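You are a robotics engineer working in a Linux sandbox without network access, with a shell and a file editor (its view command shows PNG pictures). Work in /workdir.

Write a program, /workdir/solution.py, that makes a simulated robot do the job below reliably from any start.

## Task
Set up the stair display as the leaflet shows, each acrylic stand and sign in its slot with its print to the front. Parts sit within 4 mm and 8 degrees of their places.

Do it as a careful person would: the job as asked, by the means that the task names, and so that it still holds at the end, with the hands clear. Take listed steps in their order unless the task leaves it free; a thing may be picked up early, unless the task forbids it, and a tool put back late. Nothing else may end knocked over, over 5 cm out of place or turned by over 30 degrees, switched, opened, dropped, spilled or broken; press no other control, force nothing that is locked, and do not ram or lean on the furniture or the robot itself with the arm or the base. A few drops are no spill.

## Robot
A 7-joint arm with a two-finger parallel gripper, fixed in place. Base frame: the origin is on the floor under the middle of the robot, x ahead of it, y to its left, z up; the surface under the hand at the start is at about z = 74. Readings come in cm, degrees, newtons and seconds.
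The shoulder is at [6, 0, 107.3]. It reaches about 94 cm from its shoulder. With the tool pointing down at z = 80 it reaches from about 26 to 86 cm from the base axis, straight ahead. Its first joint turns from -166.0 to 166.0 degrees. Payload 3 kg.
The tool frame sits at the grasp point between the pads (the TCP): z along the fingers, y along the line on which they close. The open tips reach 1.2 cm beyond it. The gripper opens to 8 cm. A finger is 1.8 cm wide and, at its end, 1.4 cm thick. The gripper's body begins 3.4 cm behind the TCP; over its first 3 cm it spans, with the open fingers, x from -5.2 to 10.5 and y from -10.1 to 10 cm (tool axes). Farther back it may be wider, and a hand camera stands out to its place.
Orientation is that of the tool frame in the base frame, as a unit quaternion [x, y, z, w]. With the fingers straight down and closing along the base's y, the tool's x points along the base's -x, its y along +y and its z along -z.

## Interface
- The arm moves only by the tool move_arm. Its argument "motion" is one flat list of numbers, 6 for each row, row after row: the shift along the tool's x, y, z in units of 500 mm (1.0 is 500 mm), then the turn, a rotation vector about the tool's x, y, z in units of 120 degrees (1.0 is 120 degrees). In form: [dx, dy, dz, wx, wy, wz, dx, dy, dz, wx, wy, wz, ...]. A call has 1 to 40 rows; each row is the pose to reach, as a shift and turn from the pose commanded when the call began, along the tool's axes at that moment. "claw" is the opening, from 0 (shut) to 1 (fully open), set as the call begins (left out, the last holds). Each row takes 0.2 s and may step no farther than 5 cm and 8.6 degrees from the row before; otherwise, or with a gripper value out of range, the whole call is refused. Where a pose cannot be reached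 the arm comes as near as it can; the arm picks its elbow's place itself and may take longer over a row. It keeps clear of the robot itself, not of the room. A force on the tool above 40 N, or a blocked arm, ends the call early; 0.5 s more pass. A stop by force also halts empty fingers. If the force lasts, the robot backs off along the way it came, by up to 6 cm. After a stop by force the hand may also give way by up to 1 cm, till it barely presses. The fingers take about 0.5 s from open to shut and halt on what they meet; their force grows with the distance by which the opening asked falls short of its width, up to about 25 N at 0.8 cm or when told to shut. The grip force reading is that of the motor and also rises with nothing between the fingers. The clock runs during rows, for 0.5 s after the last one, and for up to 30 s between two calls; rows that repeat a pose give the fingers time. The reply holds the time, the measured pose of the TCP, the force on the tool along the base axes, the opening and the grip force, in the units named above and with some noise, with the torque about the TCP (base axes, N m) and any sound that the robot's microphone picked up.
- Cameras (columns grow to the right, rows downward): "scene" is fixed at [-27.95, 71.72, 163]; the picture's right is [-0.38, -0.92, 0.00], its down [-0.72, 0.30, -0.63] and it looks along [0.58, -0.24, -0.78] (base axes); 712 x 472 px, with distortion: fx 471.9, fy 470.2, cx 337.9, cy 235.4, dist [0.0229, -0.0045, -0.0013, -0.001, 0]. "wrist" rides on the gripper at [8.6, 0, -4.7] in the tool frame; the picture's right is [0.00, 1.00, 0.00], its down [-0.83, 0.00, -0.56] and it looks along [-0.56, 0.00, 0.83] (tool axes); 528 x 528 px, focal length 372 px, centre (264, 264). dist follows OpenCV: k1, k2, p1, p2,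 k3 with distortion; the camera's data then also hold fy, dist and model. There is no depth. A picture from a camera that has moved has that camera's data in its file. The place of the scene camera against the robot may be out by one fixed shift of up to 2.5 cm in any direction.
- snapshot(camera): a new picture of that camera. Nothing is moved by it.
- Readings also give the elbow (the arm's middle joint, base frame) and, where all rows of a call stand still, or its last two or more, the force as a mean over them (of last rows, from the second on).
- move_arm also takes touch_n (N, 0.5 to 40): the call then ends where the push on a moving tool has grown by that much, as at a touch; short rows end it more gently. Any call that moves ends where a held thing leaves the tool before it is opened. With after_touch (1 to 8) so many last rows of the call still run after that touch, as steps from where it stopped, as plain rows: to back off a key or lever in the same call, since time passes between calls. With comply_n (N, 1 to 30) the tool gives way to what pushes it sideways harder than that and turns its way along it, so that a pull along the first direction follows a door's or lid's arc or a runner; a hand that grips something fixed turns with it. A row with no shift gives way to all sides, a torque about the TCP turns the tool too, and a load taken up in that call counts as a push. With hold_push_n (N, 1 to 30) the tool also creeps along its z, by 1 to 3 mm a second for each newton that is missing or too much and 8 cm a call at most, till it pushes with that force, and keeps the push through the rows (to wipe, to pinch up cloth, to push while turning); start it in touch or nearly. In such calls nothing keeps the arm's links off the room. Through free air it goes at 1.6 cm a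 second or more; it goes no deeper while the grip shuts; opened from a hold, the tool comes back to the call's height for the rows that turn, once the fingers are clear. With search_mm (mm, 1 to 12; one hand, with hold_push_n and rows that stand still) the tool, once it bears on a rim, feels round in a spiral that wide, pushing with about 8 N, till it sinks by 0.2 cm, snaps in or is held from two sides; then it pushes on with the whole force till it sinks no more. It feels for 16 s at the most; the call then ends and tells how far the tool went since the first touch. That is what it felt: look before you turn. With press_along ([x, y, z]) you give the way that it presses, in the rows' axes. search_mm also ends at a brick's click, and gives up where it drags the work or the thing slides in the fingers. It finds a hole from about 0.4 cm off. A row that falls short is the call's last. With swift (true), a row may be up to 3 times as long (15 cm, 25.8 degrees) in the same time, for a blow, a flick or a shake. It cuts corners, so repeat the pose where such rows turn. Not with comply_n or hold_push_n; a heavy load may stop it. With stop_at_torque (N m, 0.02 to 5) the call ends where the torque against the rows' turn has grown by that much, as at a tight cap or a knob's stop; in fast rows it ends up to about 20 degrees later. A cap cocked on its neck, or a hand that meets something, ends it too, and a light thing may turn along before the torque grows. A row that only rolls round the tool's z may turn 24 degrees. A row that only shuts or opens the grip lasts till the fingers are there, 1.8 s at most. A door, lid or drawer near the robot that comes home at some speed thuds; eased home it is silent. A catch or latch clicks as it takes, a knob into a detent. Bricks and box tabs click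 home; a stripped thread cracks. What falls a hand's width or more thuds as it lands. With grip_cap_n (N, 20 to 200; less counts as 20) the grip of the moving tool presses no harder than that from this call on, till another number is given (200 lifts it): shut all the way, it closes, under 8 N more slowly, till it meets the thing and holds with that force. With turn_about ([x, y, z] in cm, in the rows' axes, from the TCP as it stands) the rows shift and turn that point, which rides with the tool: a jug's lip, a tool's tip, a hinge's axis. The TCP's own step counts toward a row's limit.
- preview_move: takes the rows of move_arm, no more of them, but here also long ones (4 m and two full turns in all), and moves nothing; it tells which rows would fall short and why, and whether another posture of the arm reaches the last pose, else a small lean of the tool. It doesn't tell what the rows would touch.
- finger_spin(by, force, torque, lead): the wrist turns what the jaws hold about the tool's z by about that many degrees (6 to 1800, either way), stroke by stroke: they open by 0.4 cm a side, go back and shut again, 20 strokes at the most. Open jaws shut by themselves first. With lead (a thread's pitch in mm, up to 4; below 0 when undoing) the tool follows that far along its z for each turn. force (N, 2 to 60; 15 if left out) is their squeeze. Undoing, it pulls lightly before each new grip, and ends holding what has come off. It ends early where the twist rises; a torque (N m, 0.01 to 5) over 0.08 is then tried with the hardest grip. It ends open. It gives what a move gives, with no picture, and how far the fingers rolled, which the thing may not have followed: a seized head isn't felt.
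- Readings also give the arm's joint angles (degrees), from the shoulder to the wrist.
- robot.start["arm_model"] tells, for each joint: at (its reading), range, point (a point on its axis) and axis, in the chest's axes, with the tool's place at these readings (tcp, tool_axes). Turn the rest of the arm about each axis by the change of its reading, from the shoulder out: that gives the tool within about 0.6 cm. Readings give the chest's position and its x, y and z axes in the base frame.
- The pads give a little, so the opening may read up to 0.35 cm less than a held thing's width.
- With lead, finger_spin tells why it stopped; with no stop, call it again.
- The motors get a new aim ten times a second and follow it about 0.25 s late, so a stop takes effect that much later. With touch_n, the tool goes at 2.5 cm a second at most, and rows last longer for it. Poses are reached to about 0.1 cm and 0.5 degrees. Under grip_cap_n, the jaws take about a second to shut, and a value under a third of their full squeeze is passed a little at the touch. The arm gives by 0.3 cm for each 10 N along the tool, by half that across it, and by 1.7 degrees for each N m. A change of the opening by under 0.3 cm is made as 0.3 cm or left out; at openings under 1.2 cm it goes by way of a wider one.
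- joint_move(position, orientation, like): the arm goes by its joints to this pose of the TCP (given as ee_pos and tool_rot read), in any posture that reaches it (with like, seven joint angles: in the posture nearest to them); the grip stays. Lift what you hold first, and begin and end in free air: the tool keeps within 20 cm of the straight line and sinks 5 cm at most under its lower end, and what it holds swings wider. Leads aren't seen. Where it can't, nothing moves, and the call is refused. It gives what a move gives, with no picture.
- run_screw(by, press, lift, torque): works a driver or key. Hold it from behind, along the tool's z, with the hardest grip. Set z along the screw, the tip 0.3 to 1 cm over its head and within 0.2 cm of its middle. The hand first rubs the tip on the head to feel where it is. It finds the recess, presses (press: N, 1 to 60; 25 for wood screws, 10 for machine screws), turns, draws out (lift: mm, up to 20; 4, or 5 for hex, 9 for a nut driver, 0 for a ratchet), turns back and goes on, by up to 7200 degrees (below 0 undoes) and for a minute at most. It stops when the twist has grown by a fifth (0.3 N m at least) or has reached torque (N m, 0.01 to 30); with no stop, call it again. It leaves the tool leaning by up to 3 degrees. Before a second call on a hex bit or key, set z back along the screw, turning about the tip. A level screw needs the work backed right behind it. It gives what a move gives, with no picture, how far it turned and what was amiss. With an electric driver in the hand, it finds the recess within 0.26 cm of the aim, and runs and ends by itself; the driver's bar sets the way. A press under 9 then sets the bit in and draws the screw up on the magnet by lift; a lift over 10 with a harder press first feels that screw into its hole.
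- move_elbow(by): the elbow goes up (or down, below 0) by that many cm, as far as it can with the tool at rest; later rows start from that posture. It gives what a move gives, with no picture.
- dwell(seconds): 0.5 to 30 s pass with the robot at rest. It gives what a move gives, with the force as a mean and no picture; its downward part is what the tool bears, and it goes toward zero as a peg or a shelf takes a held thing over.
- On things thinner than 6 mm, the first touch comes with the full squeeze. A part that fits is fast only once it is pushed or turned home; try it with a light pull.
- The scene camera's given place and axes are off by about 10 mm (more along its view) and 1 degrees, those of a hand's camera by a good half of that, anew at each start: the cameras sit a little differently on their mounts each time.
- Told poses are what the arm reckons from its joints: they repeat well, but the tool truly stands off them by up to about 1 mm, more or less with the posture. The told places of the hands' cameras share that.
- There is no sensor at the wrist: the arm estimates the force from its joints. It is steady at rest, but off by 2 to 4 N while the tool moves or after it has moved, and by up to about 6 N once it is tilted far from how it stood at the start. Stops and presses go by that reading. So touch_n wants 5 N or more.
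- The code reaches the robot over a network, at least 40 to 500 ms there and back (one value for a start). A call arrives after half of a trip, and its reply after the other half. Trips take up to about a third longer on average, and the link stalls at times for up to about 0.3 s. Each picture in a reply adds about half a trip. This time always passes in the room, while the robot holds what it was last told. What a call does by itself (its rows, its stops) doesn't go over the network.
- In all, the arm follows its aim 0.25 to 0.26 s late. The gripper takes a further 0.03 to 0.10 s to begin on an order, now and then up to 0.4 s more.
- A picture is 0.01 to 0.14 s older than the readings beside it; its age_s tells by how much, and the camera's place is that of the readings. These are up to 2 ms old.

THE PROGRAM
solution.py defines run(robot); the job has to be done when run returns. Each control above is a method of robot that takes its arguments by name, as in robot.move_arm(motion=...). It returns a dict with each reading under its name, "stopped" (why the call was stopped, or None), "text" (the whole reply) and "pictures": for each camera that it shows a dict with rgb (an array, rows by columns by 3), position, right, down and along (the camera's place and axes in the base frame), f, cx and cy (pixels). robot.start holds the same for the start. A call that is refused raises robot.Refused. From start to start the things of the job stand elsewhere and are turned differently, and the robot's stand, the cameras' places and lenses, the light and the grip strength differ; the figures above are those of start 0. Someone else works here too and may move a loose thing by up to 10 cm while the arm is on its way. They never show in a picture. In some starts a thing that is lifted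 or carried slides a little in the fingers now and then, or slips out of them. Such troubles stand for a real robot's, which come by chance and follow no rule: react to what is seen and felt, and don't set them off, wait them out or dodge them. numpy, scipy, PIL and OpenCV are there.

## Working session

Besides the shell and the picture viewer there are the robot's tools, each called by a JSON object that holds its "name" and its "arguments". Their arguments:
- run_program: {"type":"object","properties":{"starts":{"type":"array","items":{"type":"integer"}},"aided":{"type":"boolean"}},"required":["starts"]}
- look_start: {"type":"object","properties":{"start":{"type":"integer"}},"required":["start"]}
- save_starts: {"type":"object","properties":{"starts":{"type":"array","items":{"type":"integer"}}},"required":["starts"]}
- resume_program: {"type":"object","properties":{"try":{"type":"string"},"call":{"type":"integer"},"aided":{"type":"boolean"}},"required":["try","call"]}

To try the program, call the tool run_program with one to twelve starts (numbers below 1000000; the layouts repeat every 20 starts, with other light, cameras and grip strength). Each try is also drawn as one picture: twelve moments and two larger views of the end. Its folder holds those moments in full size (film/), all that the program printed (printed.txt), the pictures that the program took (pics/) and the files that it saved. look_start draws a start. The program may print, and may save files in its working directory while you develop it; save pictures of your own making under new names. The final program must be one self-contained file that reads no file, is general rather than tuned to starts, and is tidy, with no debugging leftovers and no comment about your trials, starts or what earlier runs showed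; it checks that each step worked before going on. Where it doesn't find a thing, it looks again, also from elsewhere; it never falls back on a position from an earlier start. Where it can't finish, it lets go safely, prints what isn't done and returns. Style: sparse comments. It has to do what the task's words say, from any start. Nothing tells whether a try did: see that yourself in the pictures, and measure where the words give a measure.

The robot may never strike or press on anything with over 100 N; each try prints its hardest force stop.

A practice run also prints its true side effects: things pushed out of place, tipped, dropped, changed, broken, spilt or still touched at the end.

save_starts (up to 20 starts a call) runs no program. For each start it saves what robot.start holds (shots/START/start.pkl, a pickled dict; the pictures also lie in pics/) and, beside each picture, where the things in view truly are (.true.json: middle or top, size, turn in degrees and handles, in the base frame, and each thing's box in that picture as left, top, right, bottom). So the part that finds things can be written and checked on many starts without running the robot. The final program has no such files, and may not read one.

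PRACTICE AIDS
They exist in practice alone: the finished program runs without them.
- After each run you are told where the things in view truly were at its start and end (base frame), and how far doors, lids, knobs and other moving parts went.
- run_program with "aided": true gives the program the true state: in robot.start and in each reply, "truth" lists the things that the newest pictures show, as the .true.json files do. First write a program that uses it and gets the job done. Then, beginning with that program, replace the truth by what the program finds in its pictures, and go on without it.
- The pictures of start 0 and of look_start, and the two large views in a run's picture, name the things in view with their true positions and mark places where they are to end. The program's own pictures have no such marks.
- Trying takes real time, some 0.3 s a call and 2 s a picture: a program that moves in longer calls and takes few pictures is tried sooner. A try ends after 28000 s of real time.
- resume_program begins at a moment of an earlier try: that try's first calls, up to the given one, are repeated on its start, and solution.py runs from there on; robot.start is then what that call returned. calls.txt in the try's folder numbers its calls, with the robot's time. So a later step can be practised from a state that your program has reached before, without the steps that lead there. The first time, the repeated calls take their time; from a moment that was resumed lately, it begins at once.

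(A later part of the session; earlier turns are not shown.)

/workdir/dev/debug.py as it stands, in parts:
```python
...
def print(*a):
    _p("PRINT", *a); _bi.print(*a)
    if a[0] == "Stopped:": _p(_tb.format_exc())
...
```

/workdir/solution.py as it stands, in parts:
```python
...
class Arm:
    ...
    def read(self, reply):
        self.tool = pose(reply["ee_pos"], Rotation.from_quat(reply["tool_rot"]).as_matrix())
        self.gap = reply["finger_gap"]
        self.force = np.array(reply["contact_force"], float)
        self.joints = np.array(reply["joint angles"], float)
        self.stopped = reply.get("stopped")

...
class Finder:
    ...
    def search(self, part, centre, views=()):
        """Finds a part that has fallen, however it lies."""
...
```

View /workdir/v/leaflets_all.png

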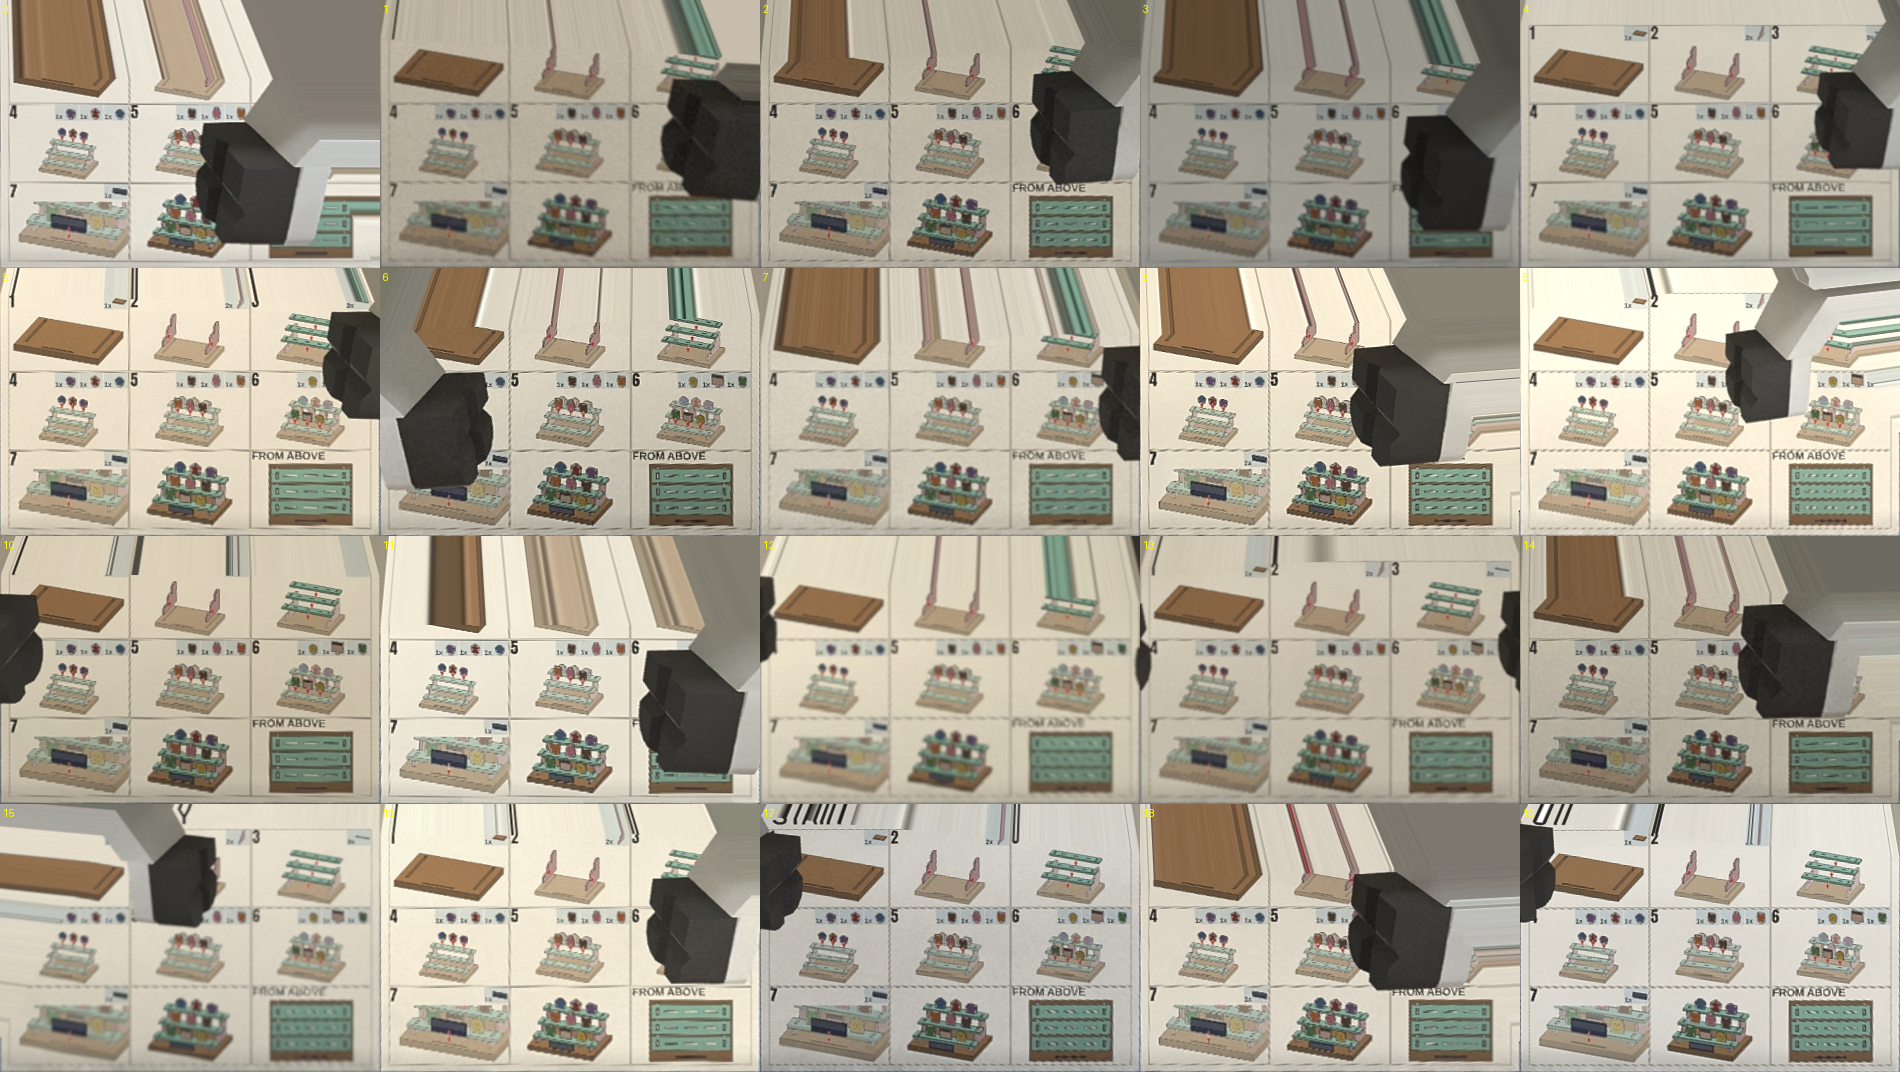

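View /workdir/runs/047_start1009/film.png

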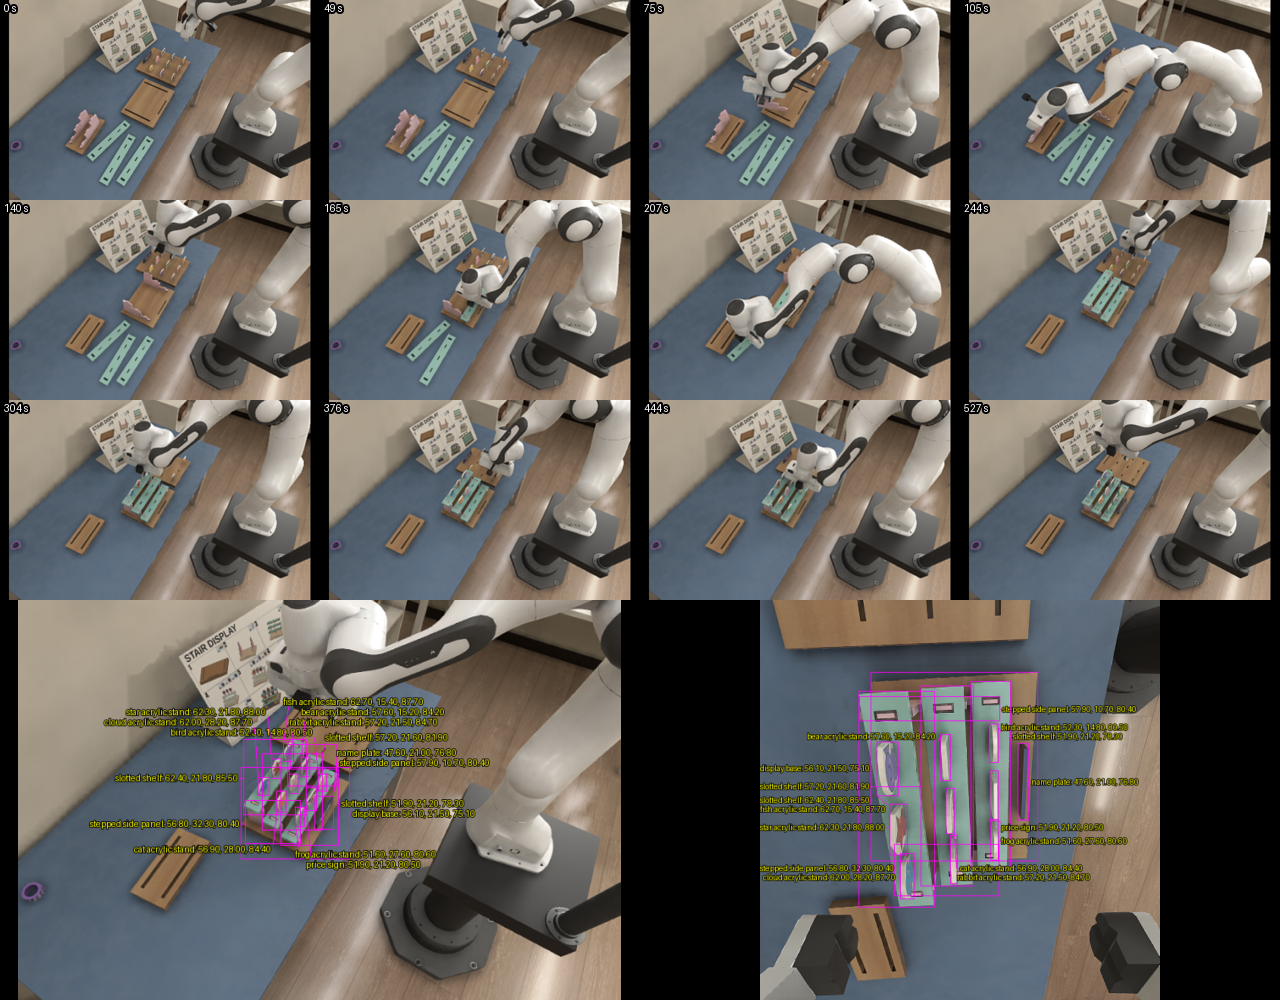

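{"name": "run_program", "arguments": {"starts": [1010,1011,1012,1013,1014,1015,1016,1017,1018,1019]}}

```text
start 1010: the program ran to its end; ended at 615 s after 312 calls; force stops 0; side effects: none; picture: runs/048_start1010/film.png
truly, at the start (base frame, cm): display base middle [51.3, 18.6, 75.1], turned 96.0 degrees; stepped side panel middle [71.9, 40.5, 80.6], turned -86.0 degrees; stepped side panel middle [77.8, 40.9, 80.6], turned -86.0 degrees; slotted shelf middle [42.1, 53.3, 74.5], turned -84.0 degrees; slotted shelf middle [50.8, 54.4, 74.5], turned -89.0 degrees; slotted shelf middle [62.0, 49.0, 74.5], turned -87.0 degrees; frog acrylic stand middle [60.4, -12.8, 77.9], turned -95.0 degrees; price sign middle [67.2, -21.3, 77.7], turned -95.0 degrees; bird acrylic stand middle [68.5, -5.4, 77.7], turned -95.0 degrees; cat acrylic stand middle [52.3, -20.2, 78.0], turned -95.0 degrees; rabbit acrylic stand middle [67.8, -13.4, 78.3], turned -95.0 degrees; bear acrylic stand middle [53.5, -4.2, 77.9], turned -95.0 degrees; cloud acrylic stand middle [59.7, -20.7, 77.7], turned -95.0 degrees; star acrylic stand middle [52.9, -12.2, 78.0], turned -95.0 degrees; fish acrylic stand middle [61.0, -4.8, 77.7], turned -95.0 degrees; name plate middle [75.1, -13.9, 77.0], turned -95.0 degrees
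truly, at the end (base frame, cm): display base middle [51.3, 18.6, 75.1], turned 96.0 degrees; stepped side panel middle [48.9, 29.2, 80.4], turned -174.0 degrees; stepped side panel middle [51.3, 7.8, 80.4], turned -174.0 degrees; slotted shelf middle [55.4, 19.2, 78.3], turned -84.0 degrees; slotted shelf middle [50.3, 18.6, 81.9], turned -84.0 degrees; slotted shelf middle [45.2, 18.0, 85.5], turned -84.0 degrees; frog acrylic stand middle [56.1, 12.8, 80.6], turned 96.0 degrees; price sign middle [55.4, 19.2, 80.5], turned 96.0 degrees; bird acrylic stand middle [54.7, 25.5, 80.5], turned 97.0 degrees; cat acrylic stand middle [51.1, 12.2, 84.4], turned 96.0 degrees; rabbit acrylic stand middle [50.3, 18.5, 84.7], turned 97.0 degrees; bear acrylic stand middle [49.6, 24.9, 84.2], turned 96.0 degrees; cloud acrylic stand middle [45.9, 11.6, 87.7], turned 97.0 degrees; star acrylic stand middle [45.2, 18.0, 88.0], turned 96.0 degrees; fish acrylic stand middle [44.5, 24.4, 87.7], turned 96.0 degrees; name plate middle [59.8, 19.5, 76.8], turned 96.0 degrees
The display is set up.

start 1011: the program ran to its end; ended at 544 s after 287 calls; force stops 0; side effects: none; picture: runs/048_start1011/film.png
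truly, at the start (base frame, cm): display base middle [41.1, 47.4, 75.1], turned 46.0 degrees; stepped side panel middle [41.5, 72.2, 80.6], turned -47.0 degrees; stepped side panel middle [45.8, 76.3, 80.6], turned -47.0 degrees; slotted shelf middle [10.7, 54.4, 74.5], turned -46.0 degrees; slotted shelf middle [17.6, 59.8, 74.5], turned -48.0 degrees; slotted shelf middle [27.7, 70.3, 74.5], turned -36.0 degrees; frog acrylic stand middle [65.9, 27.5, 77.9], turned -42.0 degrees; price sign middle [76.9, 27.8, 77.7], turned -42.0 degrees; bird acrylic stand middle [65.0, 38.5, 77.7], turned -42.0 degrees; cat acrylic stand middle [66.8, 16.6, 78.0], turned -42.0 degrees; rabbit acrylic stand middle [70.9, 33.1, 78.3], turned -42.0 degrees; bear acrylic stand middle [54.9, 27.3, 77.9], turned -42.0 degrees; cloud acrylic stand middle [71.8, 22.2, 77.7], turned -42.0 degrees; star acrylic stand middle [60.9, 22.0, 78.0], turned -42.0 degrees; fish acrylic stand middle [60.0, 32.9, 77.7], turned -42.0 degrees; name plate middle [75.8, 38.5, 77.0], turned -42.0 degrees
truly, at the end (base frame, cm): display base middle [41.1, 47.4, 75.1], turned 46.0 degrees; stepped side panel middle [32.7, 40.5, 80.4], turned 136.0 degrees; stepped side panel middle [47.7, 56.0, 80.4], turned 136.0 degrees; slotted shelf middle [40.3, 48.1, 81.9], turned -134.0 degrees; slotted shelf middle [44.1, 44.5, 78.3], turned -134.0 degrees; slotted shelf middle [36.6, 51.7, 85.5], turned 46.0 degrees; frog acrylic stand middle [39.7, 39.9, 80.6], turned 46.0 degrees; price sign middle [44.1, 44.6, 80.5], turned 46.0 degrees; bird acrylic stand middle [48.5, 49.1, 80.5], turned 46.0 degrees; cat acrylic stand middle [35.9, 43.5, 84.4], turned 46.0 degrees; rabbit acrylic stand middle [40.3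, 48.1, 84.7], turned 46.0 degrees; bear acrylic stand middle [44.7, 52.7, 84.2], turned 46.0 degrees; cloud acrylic stand middle [32.1, 47.1, 87.7], turned 46.0 degrees; star acrylic stand middle [36.6, 51.7, 88.0], turned 46.0 degrees; fish acrylic stand middle [41.0, 56.3, 87.7], turned 47.0 degrees; name plate middle [47.2, 41.5, 76.8], turned 46.0 degrees
The display is set up.

start 1012: the program ran to its end; ended at 833 s after 365 calls; force stops 0; side effects: none; picture: runs/048_start1012/film.png
truly, at the start (base frame, cm): display base middle [58.7, 11.9, 75.1], turned -88.0 degrees; stepped side panel middle [74.2, 37.5, 80.6], turned -67.0 degrees; stepped side panel middle [79.7, 39.9, 80.6], turned -67.0 degrees; slotted shelf middle [49.4, 53.9, 74.5], turned 93.0 degrees; slotted shelf middle [56.2, 44.5, 74.5], turned -90.0 degrees; slotted shelf middle [64.2, 48.2, 74.5], turned -91.0 degrees; frog acrylic stand middle [57.5, -16.5, 77.9], turned -90.0 degrees; price sign middle [65.0, -24.5, 77.7], turned -90.0 degrees; bird acrylic stand middle [65.0, -8.5, 77.7], turned -90.0 degrees; cat acrylic stand middle [50.0, -24.5, 78.0], turned -90.0 degrees; rabbit acrylic stand middle [65.0, -16.5, 78.3], turned -90.0 degrees; bear acrylic stand middle [50.0, -8.5, 77.9], turned -90.0 degrees; cloud acrylic stand middle [57.5, -24.5, 77.7], turned -90.0 degrees; star acrylic stand middle [50.0, -16.5, 78.0], turned -90.0 degrees; fish acrylic stand middle [57.5, -8.5, 77.7], turned -90.0 degrees; name plate middle [72.3, -16.5, 77.0], turned -90.0 degrees
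truly, at the end (base frame, cm): display base middle [58.7, 11.9, 75.1], turned -88.0 degrees; stepped side panel middle [60.2, 1.1, 80.4], turned 2.0 degrees; stepped side panel middle [59.6, 22.7, 80.4], turned 2.0 degrees; slotted shelf middle [54.5, 11.7, 78.3], turned 91.0 degrees; slotted shelf middle [59.7, 11.8, 81.9], turned -88.0 degrees; slotted shelf middle [64.9, 12.0, 85.5], turned -89.0 degrees; frog acrylic stand middle [54.3, 18.1, 80.6], turned -89.0 degrees; price sign middle [54.5, 11.7, 80.5], turned -89.0 degrees; bird acrylic stand middle [54.7, 5.3, 80.5], turned -89.0 degrees; cat acrylic stand middle [59.5, 18.3, 84.4], turned -89.0 degrees; rabbit acrylic stand middle [59.7, 11.8, 84.7], turned -89.0 degrees; bear acrylic stand middle [59.9, 5.5, 84.2], turned -89.0 degrees; cloud acrylic stand middle [64.7, 18.4, 87.7], turned -89.0 degrees; star acrylic stand middle [64.9, 12.0, 88.0], turned -89.0 degrees; fish acrylic stand middle [65.0, 5.5, 87.7], turned -88.0 degrees; name plate middle [50.2, 11.6, 76.8], turned -88.0 degrees
shelf: the shelf slipped out of the fingers
cloud: the cloud slipped out of the fingers
The display is set up.

start 1013: the program ran to its end; ended at 521 s after 293 calls; force stops 0; side effects: none; picture: runs/048_start1013/film.png
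truly, at the start (base frame, cm): display base middle [56.7, 13.3, 75.1], turned -119.0 degrees; stepped side panel middle [69.6, 43.8, 80.6], turned -100.0 degrees; stepped side panel middle [75.5, 42.8, 80.6], turned -100.0 degrees; slotted shelf middle [42.7, 49.7, 74.5], turned -97.0 degrees; slotted shelf middle [51.2, 44.5, 74.5], turned -90.0 degrees; slotted shelf middle [60.2, 47.3, 74.5], turned -92.0 degrees; frog acrylic stand middle [53.6, -17.4, 77.9], turned -90.0 degrees; price sign middle [61.0, -25.4, 77.7], turned -90.0 degrees; bird acrylic stand middle [61.1, -9.4, 77.7], turned -90.0 degrees; cat acrylic stand middle [46.0, -25.4, 78.0], turned -90.0 degrees; rabbit acrylic stand middle [61.1, -17.4, 78.3], turned -90.0 degrees; bear acrylic stand middle [46.1, -9.4, 77.9], turned -90.0 degrees; cloud acrylic stand middle [53.5, -25.4, 77.7], turned -90.0 degrees; star acrylic stand middle [46.1, -17.4, 78.0], turned -90.0 degrees; fish acrylic stand middle [53.6, -9.5, 77.7], turned -90.0 degrees; name plate middle [68.4, -17.5, 77.0], turned -90.0 degrees
truly, at the end (base frame, cm): display base middle [56.7, 13.3, 75.1], turned -119.0 degrees; stepped side panel middle [62.9, 22.2, 80.4], turned -29.0 degrees; stepped side panel middle [52.5, 3.3, 80.4], turned -29.0 degrees; slotted shelf middle [57.6, 12.9, 81.9], turned -119.0 degrees; slotted shelf middle [53.0, 15.3, 78.3], turned -119.0 degrees; slotted shelf middle [62.1, 10.4, 85.5], turned -119.0 degrees; frog acrylic stand middle [56.0, 21.0, 80.6], turned -119.0 degrees; price sign middle [53.0, 15.3, 80.5], turned -119.0 degrees; bird acrylic stand middle [49.9, 9.7, 80.5], turned -119.0 degrees; cat acrylic stand middle [60.7, 18.5, 84.4], turned -119.0 degrees; rabbit acrylic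 stand middle [57.6, 12.8, 84.7], turned -119.0 degrees; bear acrylic stand middle [54.5, 7.3, 84.2], turned -119.0 degrees; cloud acrylic stand middle [65.2, 16.0, 87.7], turned -119.0 degrees; star acrylic stand middle [62.2, 10.4, 88.0], turned -119.0 degrees; fish acrylic stand middle [59.1, 4.7, 87.7], turned -118.0 degrees; name plate middle [49.3, 17.4, 76.8], turned -119.0 degrees
The display is set up.

start 1014: the program ran to its end; ended at 627 s after 304 calls; force stops 0; side effects: none; picture: runs/048_start1014/film.png
truly, at the start (base frame, cm): display base middle [47.2, -37.4, 75.1], turned -32.0 degrees; stepped side panel middle [75.7, -23.0, 80.6], turned -103.0 degrees; stepped side panel middle [81.5, -24.3, 80.6], turned -103.0 degrees; slotted shelf middle [66.2, 5.2, 74.5], turned 40.0 degrees; slotted shelf middle [65.8, -6.7, 74.5], turned -137.0 degrees; slotted shelf middle [65.6, -16.7, 74.5], turned -134.0 degrees; frog acrylic stand middle [21.5, -55.0, 77.9], turned -147.0 degrees; price sign middle [18.9, -65.7, 77.7], turned -147.0 degrees; bird acrylic stand middle [32.3, -57.0, 77.7], turned -147.0 degrees; cat acrylic stand middle [10.7, -53.1, 78.0], turned -147.0 degrees; rabbit acrylic stand middle [25.6, -61.3, 78.3], turned -147.0 degrees; bear acrylic stand middle [24.2, -44.4, 77.9], turned -147.0 degrees; cloud acrylic stand middle [14.8, -59.4, 77.7], turned -147.0 degrees; star acrylic stand middle [17.5, -48.7, 78.0], turned -147.0 degrees; fish acrylic stand middle [28.2, -50.7, 77.7], turned -147.0 degrees; name plate middle [29.6, -67.4, 77.0], turned -147.0 degrees
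truly, at the end (base frame, cm): display base middle [47.2, -37.4, 75.1], turned -32.0 degrees; stepped side panel middle [57.0, -42.2, 80.4], turned 58.0 degrees; stepped side panel middle [38.7, -30.6, 80.4], turned 58.0 degrees; slotted shelf middle [45.0, -41.1, 78.3], turned -32.0 degrees; slotted shelf middle [50.5, -32.2, 85.5], turned 148.0 degrees; slotted shelf middle [47.7, -36.5, 81.9], turned 148.0 degrees; frog acrylic stand middle [39.6, -37.6, 80.6], turned -32.0 degrees; price sign middle [45.0, -41.1, 80.5], turned -32.0 degrees; bird acrylic stand middle [50.4, -44.5, 80.5], turned -32.0 degrees; cat acrylic stand middle [42.3, -33.1, 84.4], turned -32.0 degrees; rabbit acrylic stand middle [47.7, -36.5, 84.7], turned -32.0 degrees; bear acrylic stand middle [53.1, -39.9, 84.2], turned -32.0 degrees; cloud acrylic stand middle [45.0, -28.8, 87.7], turned -32.0 degrees; star acrylic stand middle [50.5, -32.2, 88.0], turned -32.0 degrees; fish acrylic stand middle [55.9, -35.7, 87.7], turned -32.0 degrees; name plate middle [42.7, -44.6, 76.8], turned -32.0 degrees
The display is set up.

start 1015: the program ran to its end; ended at 605 s after 315 calls; force stops 0; side effects: none; picture: runs/048_start1015/film.png
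truly, at the start (base frame, cm): display base middle [62.5, 18.8, 75.1], turned 1.0 degrees; stepped side panel middle [67.8, 41.7, 80.6], turned -98.0 degrees; stepped side panel middle [73.8, 40.9, 80.6], turned -98.0 degrees; slotted shelf middle [42.1, 49.7, 74.5], turned 97.0 degrees; slotted shelf middle [51.3, 52.9, 74.5], turned -85.0 degrees; slotted shelf middle [59.3, 49.5, 74.5], turned -87.0 degrees; frog acrylic stand middle [49.7, -14.9, 77.9], turned -91.0 degrees; price sign middle [57.1, -23.0, 77.7], turned -91.0 degrees; bird acrylic stand middle [57.4, -7.0, 77.7], turned -91.0 degrees; cat acrylic stand middle [42.1, -22.8, 78.0], turned -91.0 degrees; rabbit acrylic stand middle [57.2, -15.0, 78.3], turned -91.0 degrees; bear acrylic stand middle [42.4, -6.8, 77.9], turned -91.0 degrees; cloud acrylic stand middle [49.6, -22.9, 77.7], turned -91.0 degrees; star acrylic stand middle [42.2, -14.8, 78.0], turned -91.0 degrees; fish acrylic stand middle [49.9, -7.0, 77.7], turned -91.0 degrees; name plate middle [64.5, -15.2, 77.0], turned -91.0 degrees
truly, at the end (base frame, cm): display base middle [62.5, 18.8, 75.1], turned 1.0 degrees; stepped side panel middle [73.3, 20.1, 80.4], turned 91.0 degrees; stepped side panel middle [51.7, 19.8, 80.4], turned 91.0 degrees; slotted shelf middle [62.5, 19.7, 81.9], turned 1.0 degrees; slotted shelf middle [62.6, 14.6, 78.3], turned -179.0 degrees; slotted shelf middle [62.4, 24.9, 85.5], turned -179.0 degrees; frog acrylic stand middle [56.2, 14.5, 80.6], turned 1.0 degrees; price sign middle [62.6, 14.6, 80.5], turned 1.0 degrees; bird acrylic stand middle [69.0, 14.6, 80.5], turned 1.0 degrees; cat acrylic stand middle [56.1, 19.7, 84.4], turned 1.0 degrees; rabbit acrylic stand middle [62.5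, 19.8, 84.7], turned 1.0 degrees; bear acrylic stand middle [68.9, 19.8, 84.2], turned 1.0 degrees; cloud acrylic stand middle [56.0, 24.8, 87.7], turned 1.0 degrees; star acrylic stand middle [62.3, 24.9, 88.0], turned 1.0 degrees; fish acrylic stand middle [68.8, 25.1, 87.7], turned 1.0 degrees; name plate middle [62.6, 10.3, 76.8], turned 1.0 degrees
side panel: the side panel slipped out of the fingers
The display is set up.

start 1016: the program ran to its end; ended at 821 s after 385 calls; force stops 0; side effects: none; picture: runs/048_start1016/film.png
truly, at the start (base frame, cm): display base middle [62.5, 17.6, 75.1], turned 175.0 degrees; stepped side panel middle [75.7, 51.1, 80.6], turned -120.0 degrees; stepped side panel middle [80.9, 48.1, 80.6], turned -120.0 degrees; slotted shelf middle [45.4, 67.0, 74.5], turned -99.0 degrees; slotted shelf middle [43.3, 30.0, 74.5], turned 85.0 degrees; slotted shelf middle [60.6, 57.4, 74.5], turned -85.0 degrees; frog acrylic stand middle [56.6, -10.5, 77.9], turned -100.0 degrees; price sign middle [62.5, -19.7, 77.7], turned -100.0 degrees; bird acrylic stand middle [65.4, -4.0, 77.7], turned -100.0 degrees; cat acrylic stand middle [47.8, -17.0, 78.0], turned -100.0 degrees; rabbit acrylic stand middle [64.0, -11.9, 78.3], turned -100.0 degrees; bear acrylic stand middle [50.6, -1.3, 77.9], turned -100.0 degrees; cloud acrylic stand middle [55.2, -18.4, 77.7], turned -100.0 degrees; star acrylic stand middle [49.2, -9.2, 78.0], turned -100.0 degrees; fish acrylic stand middle [58.0, -2.7, 77.7], turned -100.0 degrees; name plate middle [71.1, -13.2, 77.0], turned -100.0 degrees
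truly, at the end (base frame, cm): display base middle [62.5, 17.6, 75.1], turned 175.0 degrees; stepped side panel middle [73.1, 15.6, 80.4], turned -95.0 degrees; stepped side panel middle [51.6, 17.3, 80.4], turned -95.0 degrees; slotted shelf middle [62.0, 11.4, 85.5], turned -5.0 degrees; slotted shelf middle [62.8, 21.8, 78.3], turned -5.0 degrees; slotted shelf middle [62.4, 16.7, 81.9], turned -5.0 degrees; frog acrylic stand middle [69.2, 21.2, 80.6], turned 175.0 degrees; price sign middle [62.9, 21.8, 80.5], turned 175.0 degrees; bird acrylic stand middle [56.5, 22.3, 80.5], turned 175.0 degrees; cat acrylic stand middle [68.8, 16.1, 84.4], turned 175.0 degrees; rabbit acrylic stand middle [62.5, 16.6, 84.7], turned 175.0 degrees; bear acrylic stand middle [56.1, 17.2, 84.2], turned 175.0 degrees; cloud acrylic stand middle [68.4, 10.9, 87.7], turned 175.0 degrees; star acrylic stand middle [62.0, 11.4, 88.0], turned 175.0 degrees; fish acrylic stand middle [55.6, 12.0, 87.7], turned 175.0 degrees; name plate middle [63.2, 26.1, 76.8], turned 175.0 degrees
side panel: it did not stay in its slot
The display is set up.

start 1017: the program ran to its end; ended at 628 s after 334 calls; force stops 0; side effects: none; picture: runs/048_start1017/film.png
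truly, at the start (base frame, cm): display base middle [39.7, 62.6, 75.1], turned -133.0 degrees; stepped side panel middle [13.3, 74.2, 80.6], turned -38.0 degrees; stepped side panel middle [16.9, 78.9, 80.6], turned -38.0 degrees; slotted shelf middle [3.8, 49.9, 74.5], turned 139.0 degrees; slotted shelf middle [8.1, 55.7, 74.5], turned -45.0 degrees; slotted shelf middle [12.3, 62.5, 74.5], turned -43.0 degrees; frog acrylic stand middle [48.0, 32.1, 77.9], turned -51.0 degrees; price sign middle [58.9, 30.7, 77.7], turned -51.0 degrees; bird acrylic stand middle [48.7, 43.0, 77.7], turned -51.0 degrees; cat acrylic stand middle [47.3, 21.1, 78.0], turned -51.0 degrees; rabbit acrylic stand middle [53.8, 36.9, 78.3], turned -51.0 degrees; bear acrylic stand middle [37.1, 33.5, 77.9], turned -51.0 degrees; cloud acrylic stand middle [53.1, 25.9, 77.7], turned -51.0 degrees; star acrylic stand middle [42.2, 27.3, 78.0], turned -51.0 degrees; fish acrylic stand middle [43.0, 38.2, 77.7], turned -51.0 degrees; name plate middle [59.5, 41.5, 77.0], turned -51.0 degrees
truly, at the end (base frame, cm): display base middle [39.7, 62.6, 75.1], turned -133.0 degrees; stepped side panel middle [33.2, 53.8, 80.4], turned -43.0 degrees; stepped side panel middle [47.9, 69.6, 80.4], turned -43.0 degrees; slotted shelf middle [44.3, 58.4, 85.5], turned -133.0 degrees; slotted shelf middle [36.5, 65.4, 78.3], turned 47.0 degrees; slotted shelf middle [40.4, 61.8, 81.9], turned -133.0 degrees; frog acrylic stand middle [40.9, 70.1, 80.6], turned -133.0 degrees; price sign middle [36.5, 65.4, 80.5], turned -133.0 degrees; bird acrylic stand middle [32.2, 60.8, 80.5], turned -133.0 degrees; cat acrylic stand middle [44.8, 66.5, 84.4], turned -133.0 degrees; rabbit acrylic stand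 middle [40.4, 61.8, 84.7], turned -133.0 degrees; bear acrylic stand middle [36.1, 57.2, 84.2], turned -133.0 degrees; cloud acrylic stand middle [48.7, 63.1, 87.7], turned -133.0 degrees; star acrylic stand middle [44.2, 58.4, 88.0], turned -133.0 degrees; fish acrylic stand middle [39.9, 53.7, 87.7], turned -133.0 degrees; name plate middle [33.5, 68.4, 76.8], turned -133.0 degrees
fish: the fish slipped out of the fingers
The display is set up.

start 1018: the program ran to its end; ended at 584 s after 312 calls; force stops 0; side effects: none; picture: runs/048_start1018/film.png
truly, at the start (base frame, cm): display base middle [47.4, 46.6, 75.1], turned 43.0 degrees; stepped side panel middle [32.1, 76.9, 80.6], turned -47.0 degrees; stepped side panel middle [36.5, 81.0, 80.6], turned -47.0 degrees; slotted shelf middle [20.4, 55.9, 74.5], turned -38.0 degrees; slotted shelf middle [40.7, 63.2, 74.5], turned 41.0 degrees; slotted shelf middle [17.8, 73.7, 74.5], turned -56.0 degrees; frog acrylic stand middle [64.6, 25.5, 77.9], turned -40.0 degrees; price sign middle [75.6, 26.0, 77.7], turned -40.0 degrees; bird acrylic stand middle [63.4, 36.3, 77.7], turned -40.0 degrees; cat acrylic stand middle [65.8, 14.6, 78.0], turned -40.0 degrees; rabbit acrylic stand middle [69.5, 31.2, 78.3], turned -40.0 degrees; bear acrylic stand middle [53.7, 24.9, 77.9], turned -40.0 degrees; cloud acrylic stand middle [70.7, 20.3, 77.7], turned -40.0 degrees; star acrylic stand middle [59.8, 19.7, 78.0], turned -40.0 degrees; fish acrylic stand middle [58.6, 30.6, 77.7], turned -40.0 degrees; name plate middle [74.2, 36.7, 77.0], turned -40.0 degrees
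truly, at the end (base frame, cm): display base middle [47.4, 46.6, 75.1], turned 42.0 degrees; stepped side panel middle [38.6, 40.2, 80.4], turned 133.0 degrees; stepped side panel middle [54.6, 54.8, 80.4], turned 132.0 degrees; slotted shelf middle [50.3, 43.5, 78.3], turned -138.0 degrees; slotted shelf middle [46.8, 47.3, 81.9], turned -137.0 degrees; slotted shelf middle [43.2, 51.1, 85.5], turned -137.0 degrees; frog acrylic stand middle [45.6, 39.2, 80.6], turned 42.0 degrees; price sign middle [50.3, 43.6, 80.5], turned 43.0 degrees; bird acrylic stand middle [55.0, 47.8, 80.5], turned 43.0 degrees; cat acrylic stand middle [42.1, 43.0, 84.4], turned 42.0 degrees; rabbit acrylic stand middle [46.8, 47.3, 84.7], turned 42.0 degrees; bear acrylic stand middle [51.5, 51.7, 84.2], turned 43.0 degrees; cloud acrylic stand middle [38.5, 46.8, 87.7], turned 43.0 degrees; star acrylic stand middle [43.2, 51.1, 88.0], turned 43.0 degrees; fish acrylic stand middle [48.0, 55.5, 87.7], turned 43.0 degrees; name plate middle [53.1, 40.3, 76.8], turned 42.0 degrees
The display is set up.

start 1019: the program ran to its end; ended at 657 s after 300 calls; force stops 0; side effects: none; picture: runs/048_start1019/film.png
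truly, at the start (base frame, cm): display base middle [41.8, 65.7, 75.1], turned -134.0 degrees; stepped side panel middle [15.0, 75.4, 80.6], turned -65.0 degrees; stepped side panel middle [20.4, 78.0, 80.6], turned -65.0 degrees; slotted shelf middle [2.7, 51.1, 74.5], turned -53.0 degrees; slotted shelf middle [5.8, 61.1, 74.5], turned 133.0 degrees; slotted shelf middle [10.1, 66.0, 74.5], turned -45.0 degrees; frog acrylic stand middle [54.5, 23.8, 77.9], turned -23.0 degrees; price sign middle [64.8, 27.6, 77.7], turned -23.0 degrees; bird acrylic stand middle [50.1, 33.8, 77.7], turned -23.0 degrees; cat acrylic stand middle [58.9, 13.8, 78.0], turned -23.0 degrees; rabbit acrylic stand middle [57.4, 30.7, 78.3], turned -23.0 degrees; bear acrylic stand middle [44.2, 20.0, 77.9], turned -23.0 degrees; cloud acrylic stand middle [61.9, 20.7, 77.7], turned -23.0 degrees; star acrylic stand middle [51.6, 16.9, 78.0], turned -23.0 degrees; fish acrylic stand middle [47.2, 26.9, 77.7], turned -23.0 degrees; name plate middle [60.3, 37.4, 77.0], turned -23.0 degrees
truly, at the end (base frame, cm): display base middle [41.8, 65.7, 75.1], turned -134.0 degrees; stepped side panel middle [35.2, 57.1, 80.4], turned -44.0 degrees; stepped side panel middle [50.1, 72.7, 80.4], turned -44.0 degrees; slotted shelf middle [38.8, 68.7, 78.3], turned 46.0 degrees; slotted shelf middle [42.5, 65.0, 81.9], turned -134.0 degrees; slotted shelf middle [46.2, 61.4, 85.5], turned 46.0 degrees; frog acrylic stand middle [43.2, 73.3, 80.6], turned -134.0 degrees; price sign middle [38.8, 68.7, 80.5], turned -134.0 degrees; bird acrylic stand middle [34.3, 64.1, 80.5], turned -135.0 degrees; cat acrylic stand middle [46.9, 69.6, 84.4], turned -134.0 degrees; rabbit acrylic stand middle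 [42.5, 65.0, 84.7], turned -133.0 degrees; bear acrylic stand middle [38.1, 60.4, 84.2], turned -134.0 degrees; cloud acrylic stand middle [50.7, 66.0, 87.7], turned -134.0 degrees; star acrylic stand middle [46.2, 61.4, 88.0], turned -134.0 degrees; fish acrylic stand middle [41.7, 56.7, 87.7], turned -134.0 degrees; name plate middle [35.7, 71.6, 76.8], turned -134.0 degrees
The display is set up.
```

```bash
cd /workdir && cmp solution.py runs/048_start1019/solution.py && cmp solution.py runs/047_start1000/solution.py && echo same-file && cat > dev/t61.py <<'EOF'
import numpy as np
# true end poses as reported: base x y turn | panels | shelves | frog price bird cat rabbit bear cloud star fish plate
D='''1010 51.3 18.6 96 48.9 29.2 51.3 7.8 55.4 19.2 50.3 18.6 45.2 18.0 56.1 12.8 55.4 19.2 54.7 25.5 51.1 12.2 50.3 18.5 49.6 24.9 45.9 11.6 45.2 18.0 44.5 24.4 59.8 19.5
1011 41.1 47.4 46 32.7 40.5 47.7 56.0 44.1 44.5 40.3 48.1 36.6 51.7 39.7 39.9 44.1 44.6 48.5 49.1 35.9 43.5 40.3 48.1 44.7 52.7 32.1 47.1 36.6 51.7 41.0 56.3 47.2 41.5
1012 58.7 11.9 -88 60.2 1.1 59.6 22.7 54.5 11.7 59.7 11.8 64.9 12.0 54.3 18.1 54.5 11.7 54.7 5.3 59.5 18.3 59.7 11.8 59.9 5.5 64.7 18.4 64.9 12.0 65.0 5.5 50.2 11.6
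1013 56.7 13.3 -119 62.9 22.2 52.5 3.3 53.0 15.3 57.6 12.9 62.1 10.4 56.0 21.0 53.0 15.3 49.9 9.7 60.7 18.5 57.6 12.8 54.5 7.3 65.2 16.0 62.2 10.4 59.1 4.7 49.3 17.4
1014 47.2 -37.4 -32 57.0 -42.2 38.7 -30.6 45.0 -41.1 47.7 -36.5 50.5 -32.2 39.6 -37.6 45.0 -41.1 50.4 -44.5 42.3 -33.1 47.7 -36.5 53.1 -39.9 45.0 -28.8 50.5 -32.2 55.9 -35.7 42.7 -44.6
1015 62.5 18.8 1 73.3 20.1 51.7 19.8 62.6 14.6 62.5 19.7 62.4 24.9 56.2 14.5 62.6 14.6 69.0 14.6 56.1 19.7 62.5 19.8 68.9 19.8 56.0 24.8 62.3 24.9 68.8 25.1 62.6 10.3
1016 62.5 17.6 175 73.1 15.6 51.6 17.3 62.8 21.8 62.4 16.7 62.0 11.4 69.2 21.2 62.9 21.8 56.5 22.3 68.8 16.1 62.5 16.6 56.1 17.2 68.4 10.9 62.0 11.4 55.6 12.0 63.2 26.1
1017 39.7 62.6 -133 33.2 53.8 47.9 69.6 36.5 65.4 40.4 61.8 44.3 58.4 40.9 70.1 36.5 65.4 32.2 60.8 44.8 66.5 40.4 61.8 36.1 57.2 48.7 63.1 44.2 58.4 39.9 53.7 33.5 68.4
1018 47.4 46.6 42 38.6 40.2 54.6 54.8 50.3 43.5 46.8 47.3 43.2 51.1 45.6 39.2 50.3 43.6 55.0 47.8 42.1 43.0 46.8 47.3 51.5 51.7 38.5 46.8 43.2 51.1 48.0 55.5 53.1 40.3
1019 41.8 65.7 -134 35.2 57.1 50.1 72.7 38.8 68.7 42.5 65.0 46.2 61.4 43.2 73.3 38.8 68.7 34.3 64.1 46.9 69.6 42.5 65.0 38.1 60.4 50.7 66.0 46.2 61.4 41.7 56.7 35.7 71.6
1000 46.6 53.7 36 37.2 48.3 54.5 61.1 49.1 50.3 45.9 54.6 42.8 58.7 43.9 46.5 49.1 50.3 54.2 54.2 40.8 50.8 45.9 54.6 51.1 58.3 37.6 54.9 42.8 58.7 48.0 62.6 51.6 46.9
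1001 29.7 47.8 -140 38.8 53.8 22.2 39.9 27.1 51.0 30.4 47.0 33.8 43.1 31.9 55.1 27.1 51.0 22.1 46.9 35.3 51.2 30.4 47.1 25.5 42.9 38.7 47.2 33.8 43.1 28.9 38.9 24.3 54.3
1002 61.3 16.9 -39 53.7 24.6 70.5 11.0 58.7 13.6 62.0 17.7 65.3 21.7 53.7 17.6 58.7 13.6 63.6 9.6 57.0 21.7 62.0 17.7 66.9 13.7 60.3 25.7 65.3 21.7 70.3 17.6 56.0 10.3
1003 48.6 52.9 142 56.4 45.3 39.4 58.6 51.2 56.2 48.1 52.1 44.8 48.0 56.3 52.2 51.2 56.2 46.2 60.2 53.1 48.2 48.1 52.2 43.1 56.1 49.9 44.1 44.9 48.1 39.8 52.1 53.9 59.5
1004 63.7 25.6 0 53.0 26.8 74.6 26.7 63.7 21.4 63.7 26.6 63.8 31.7 57.3 21.4 63.7 21.4 70.1 21.3 57.4 26.6 63.7 26.6 70.1 26.5 57.4 31.7 63.8 31.7 70.3 31.7 63.7 17.1
1005 36.1 46.1 35 44.3 53.3 26.6 40.9 38.6 42.7 35.6 46.9 32.6 51.2 33.3 39.1 38.6 42.7 43.8 46.4 30.3 43.3 35.5 46.9 40.8 50.6 27.3 47.6 32.6 51.3 37.9 54.9 40.9 39.1
1006 60.1 17.8 -43 52.9 25.9 68.8 11.3 57.2 14.7 60.8 18.4 64.2 22.3 52.5 19.0 57.2 14.7 61.9 10.4 56.0 22.8 60.7 18.5 65.5 14.1 59.5 26.6 64.2 22.3 68.9 17.9 54.3 11.5
1007 39.3 46.8 66 33.8 37.5 42.6 57.2 43.2 45.2 38.4 47.2 33.7 49.4 40.6 39.3 43.2 45.2 45.8 51.0 35.8 41.3 38.4 47.2 41.0 53.1 31.1 43.5 33.7 49.4 36.3 55.3 47.1 43.4
1008 38.2 42.2 -121 44.7 50.9 33.6 32.4 34.6 44.5 39.0 41.8 43.4 39.1 37.9 50.0 34.5 44.4 31.2 39.0 42.3 47.3 39.0 41.8 35.7 36.3 46.7 44.6 43.4 39.1 40.1 33.6 30.9 46.6
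1009 56.1 21.5 -87 56.8 32.3 57.9 10.7 51.9 21.2 57.2 21.6 62.4 21.8 51.6 27.6 51.9 21.2 52.3 14.8 56.9 28.0 57.2 21.5 57.6 15.2 62.0 28.2 62.3 21.8 62.7 15.4 47.6 21.0'''
ys=(-4.2,1,6.2); N=np.array([(10.8,1.2)]*2+[(0,y) for y in ys]+[(x,y) for y in ys for x in (-6.4,0,6.4)]+[(0,-8.5)])
for l in sorted(D.split('\n')):
    v=np.array(l.split(),float); a=np.radians(v[3]); P=(v[4:].reshape(-1,2)-v[1:3])@np.array([[np.cos(a),-np.sin(a)],[np.sin(a),np.cos(a)]])
    assert P[0,0]*P[1,0]<0; P[:2,0]=abs(P[:2,0]); print(int(v[0]),'worst mm',round(10*np.linalg.norm(P-N,axis=1).max(),1),end=' | ')
EOF
python3 dev/t61.py; echo; ls runs/048_start1016/pics | grep png | head -40 | tr '\n' ' '; sed -n 1,3p runs/048_start1016/calls.txt | cut -c1-200
```

```text
same-file
1000 worst mm 1.9 | 1001 worst mm 1.2 | 1002 worst mm 1.5 | 1003 worst mm 1.7 | 1004 worst mm 2.2 | 1005 worst mm 1.3 | 1006 worst mm 1.9 | 1007 worst mm 1.4 | 1008 worst mm 1.6 | 1009 worst mm 1.7 | 1010 worst mm 1.8 | 1011 worst mm 1.3 | 1012 worst mm 2.5 | 1013 worst mm 1.5 | 1014 worst mm 1.7 | 1015 worst mm 1.4 | 1016 worst mm 1.5 | 1017 worst mm 1.4 | 1018 worst mm 1.5 | 1019 worst mm 1.4 | 
000_scene.png 000_wrist.png 003_wrist.png 006_wrist.png 008_wrist.png 011_wrist.png 014_wrist.png 016_wrist.png 020_wrist.png 022_wrist.png 025_wrist.png 027_wrist.png 032_wrist.png 040_wrist.png 049_wrist.png 052_wrist.png 055_wrist.png 063_wrist.png 067_wrist.png 075_wrist.png 084_wrist.png 092_wrist.png 102_wrist.png 104_wrist.png 110_wrist.png 120_wrist.png 130_wrist.png 132_wrist.png 134_wrist.png 137_wrist.png 139_wrist.png 141_wrist.png 144_wrist.png 147_wrist.png 151_wrist.png 156_wrist.png 158_wrist.png 165_wrist.png 167_wrist.png 171_wrist.png 1 1.8 s move_arm
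2 4.5 s move_arm
3 4.9 s snapshot
```

View /workdir/runs/048_start1016/film.png

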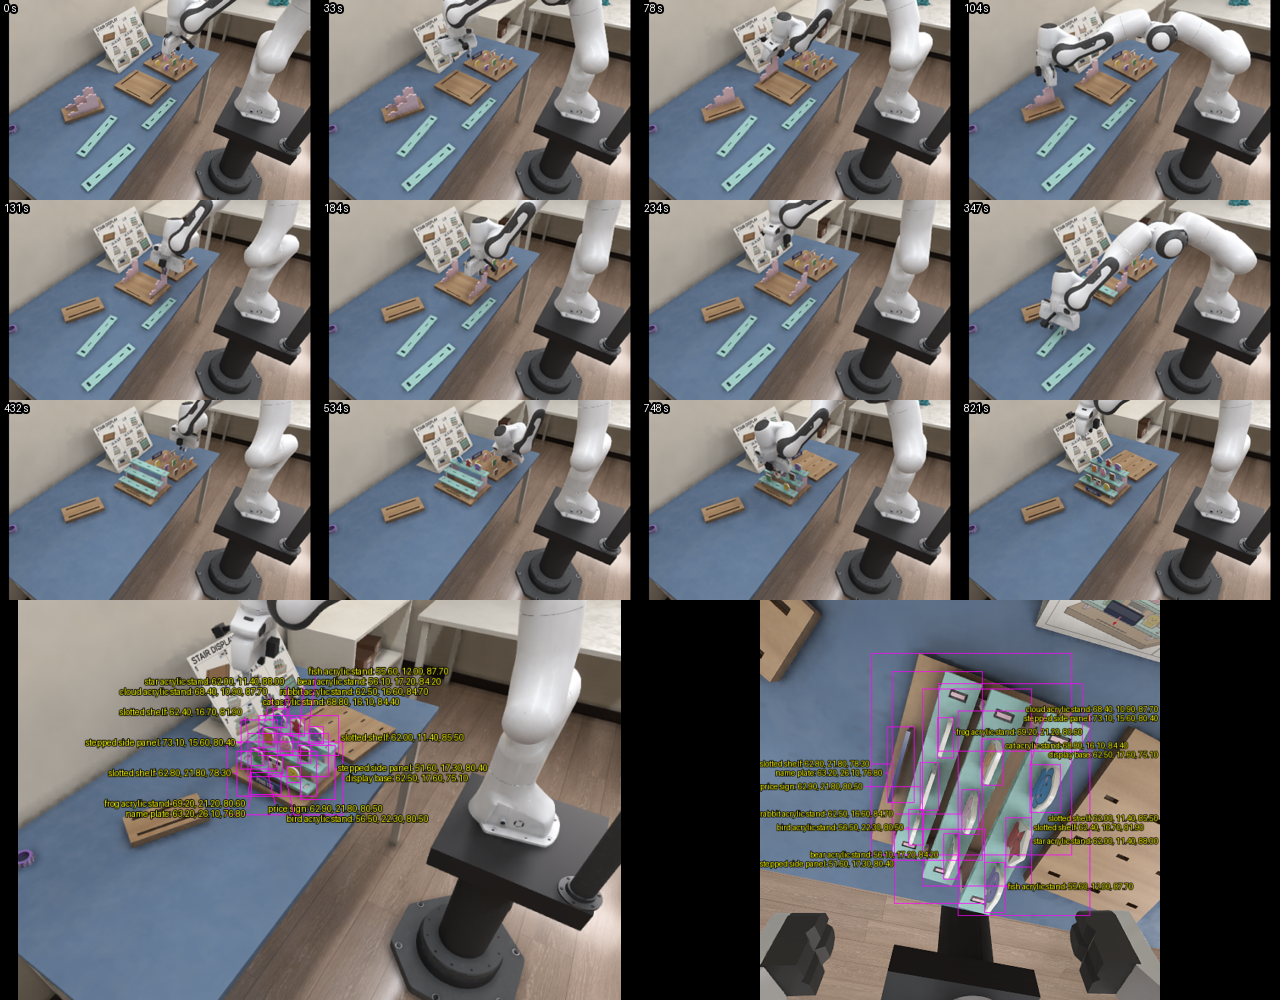

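```bash
cd /workdir && python3 - <<'EOF'
import cv2,numpy as np
n=['067','075','084','092','102','104','120','130','134','137','141','144']
ims=[cv2.putText(cv2.resize(cv2.imread(f'runs/048_start1016/pics/{k}_wrist.png'),(440,440)),k,(5,22),0,.7,(0,255,255),2) for k in n]
cv2.imwrite('v/p1016.png',np.vstack([np.hstack(ims[i:i+4]) for i in (0,4,8)]))
EOF
python3 - <<'EOF'
import ast,re
s=open('/workdir/solution.py').read(); t=ast.parse(s)
names={n.name for n in ast.walk(t) if isinstance(n,(ast.FunctionDef,ast.ClassDef))}|{a.asname or a.name for n in ast.walk(t) if isinstance(n,(ast.Import,ast.ImportFrom)) for a in n.names}
print('unused:',[n for n in names if len(re.findall(r'\b'+n+r'\b',s))<2])
print([l.strip() for l in s.split('\n') if re.search(r'\bprint\(',l)])
EOF
```

```text
unused: []
['print(f"{GOALS[i][0]}: {trouble}")', 'print(further)', 'print(f"{part.name}: {trouble}")', 'print("Stopped:", repr(error))', 'print("Not in place: " + ", ".join(left) if left else "The display is set up.")']
```

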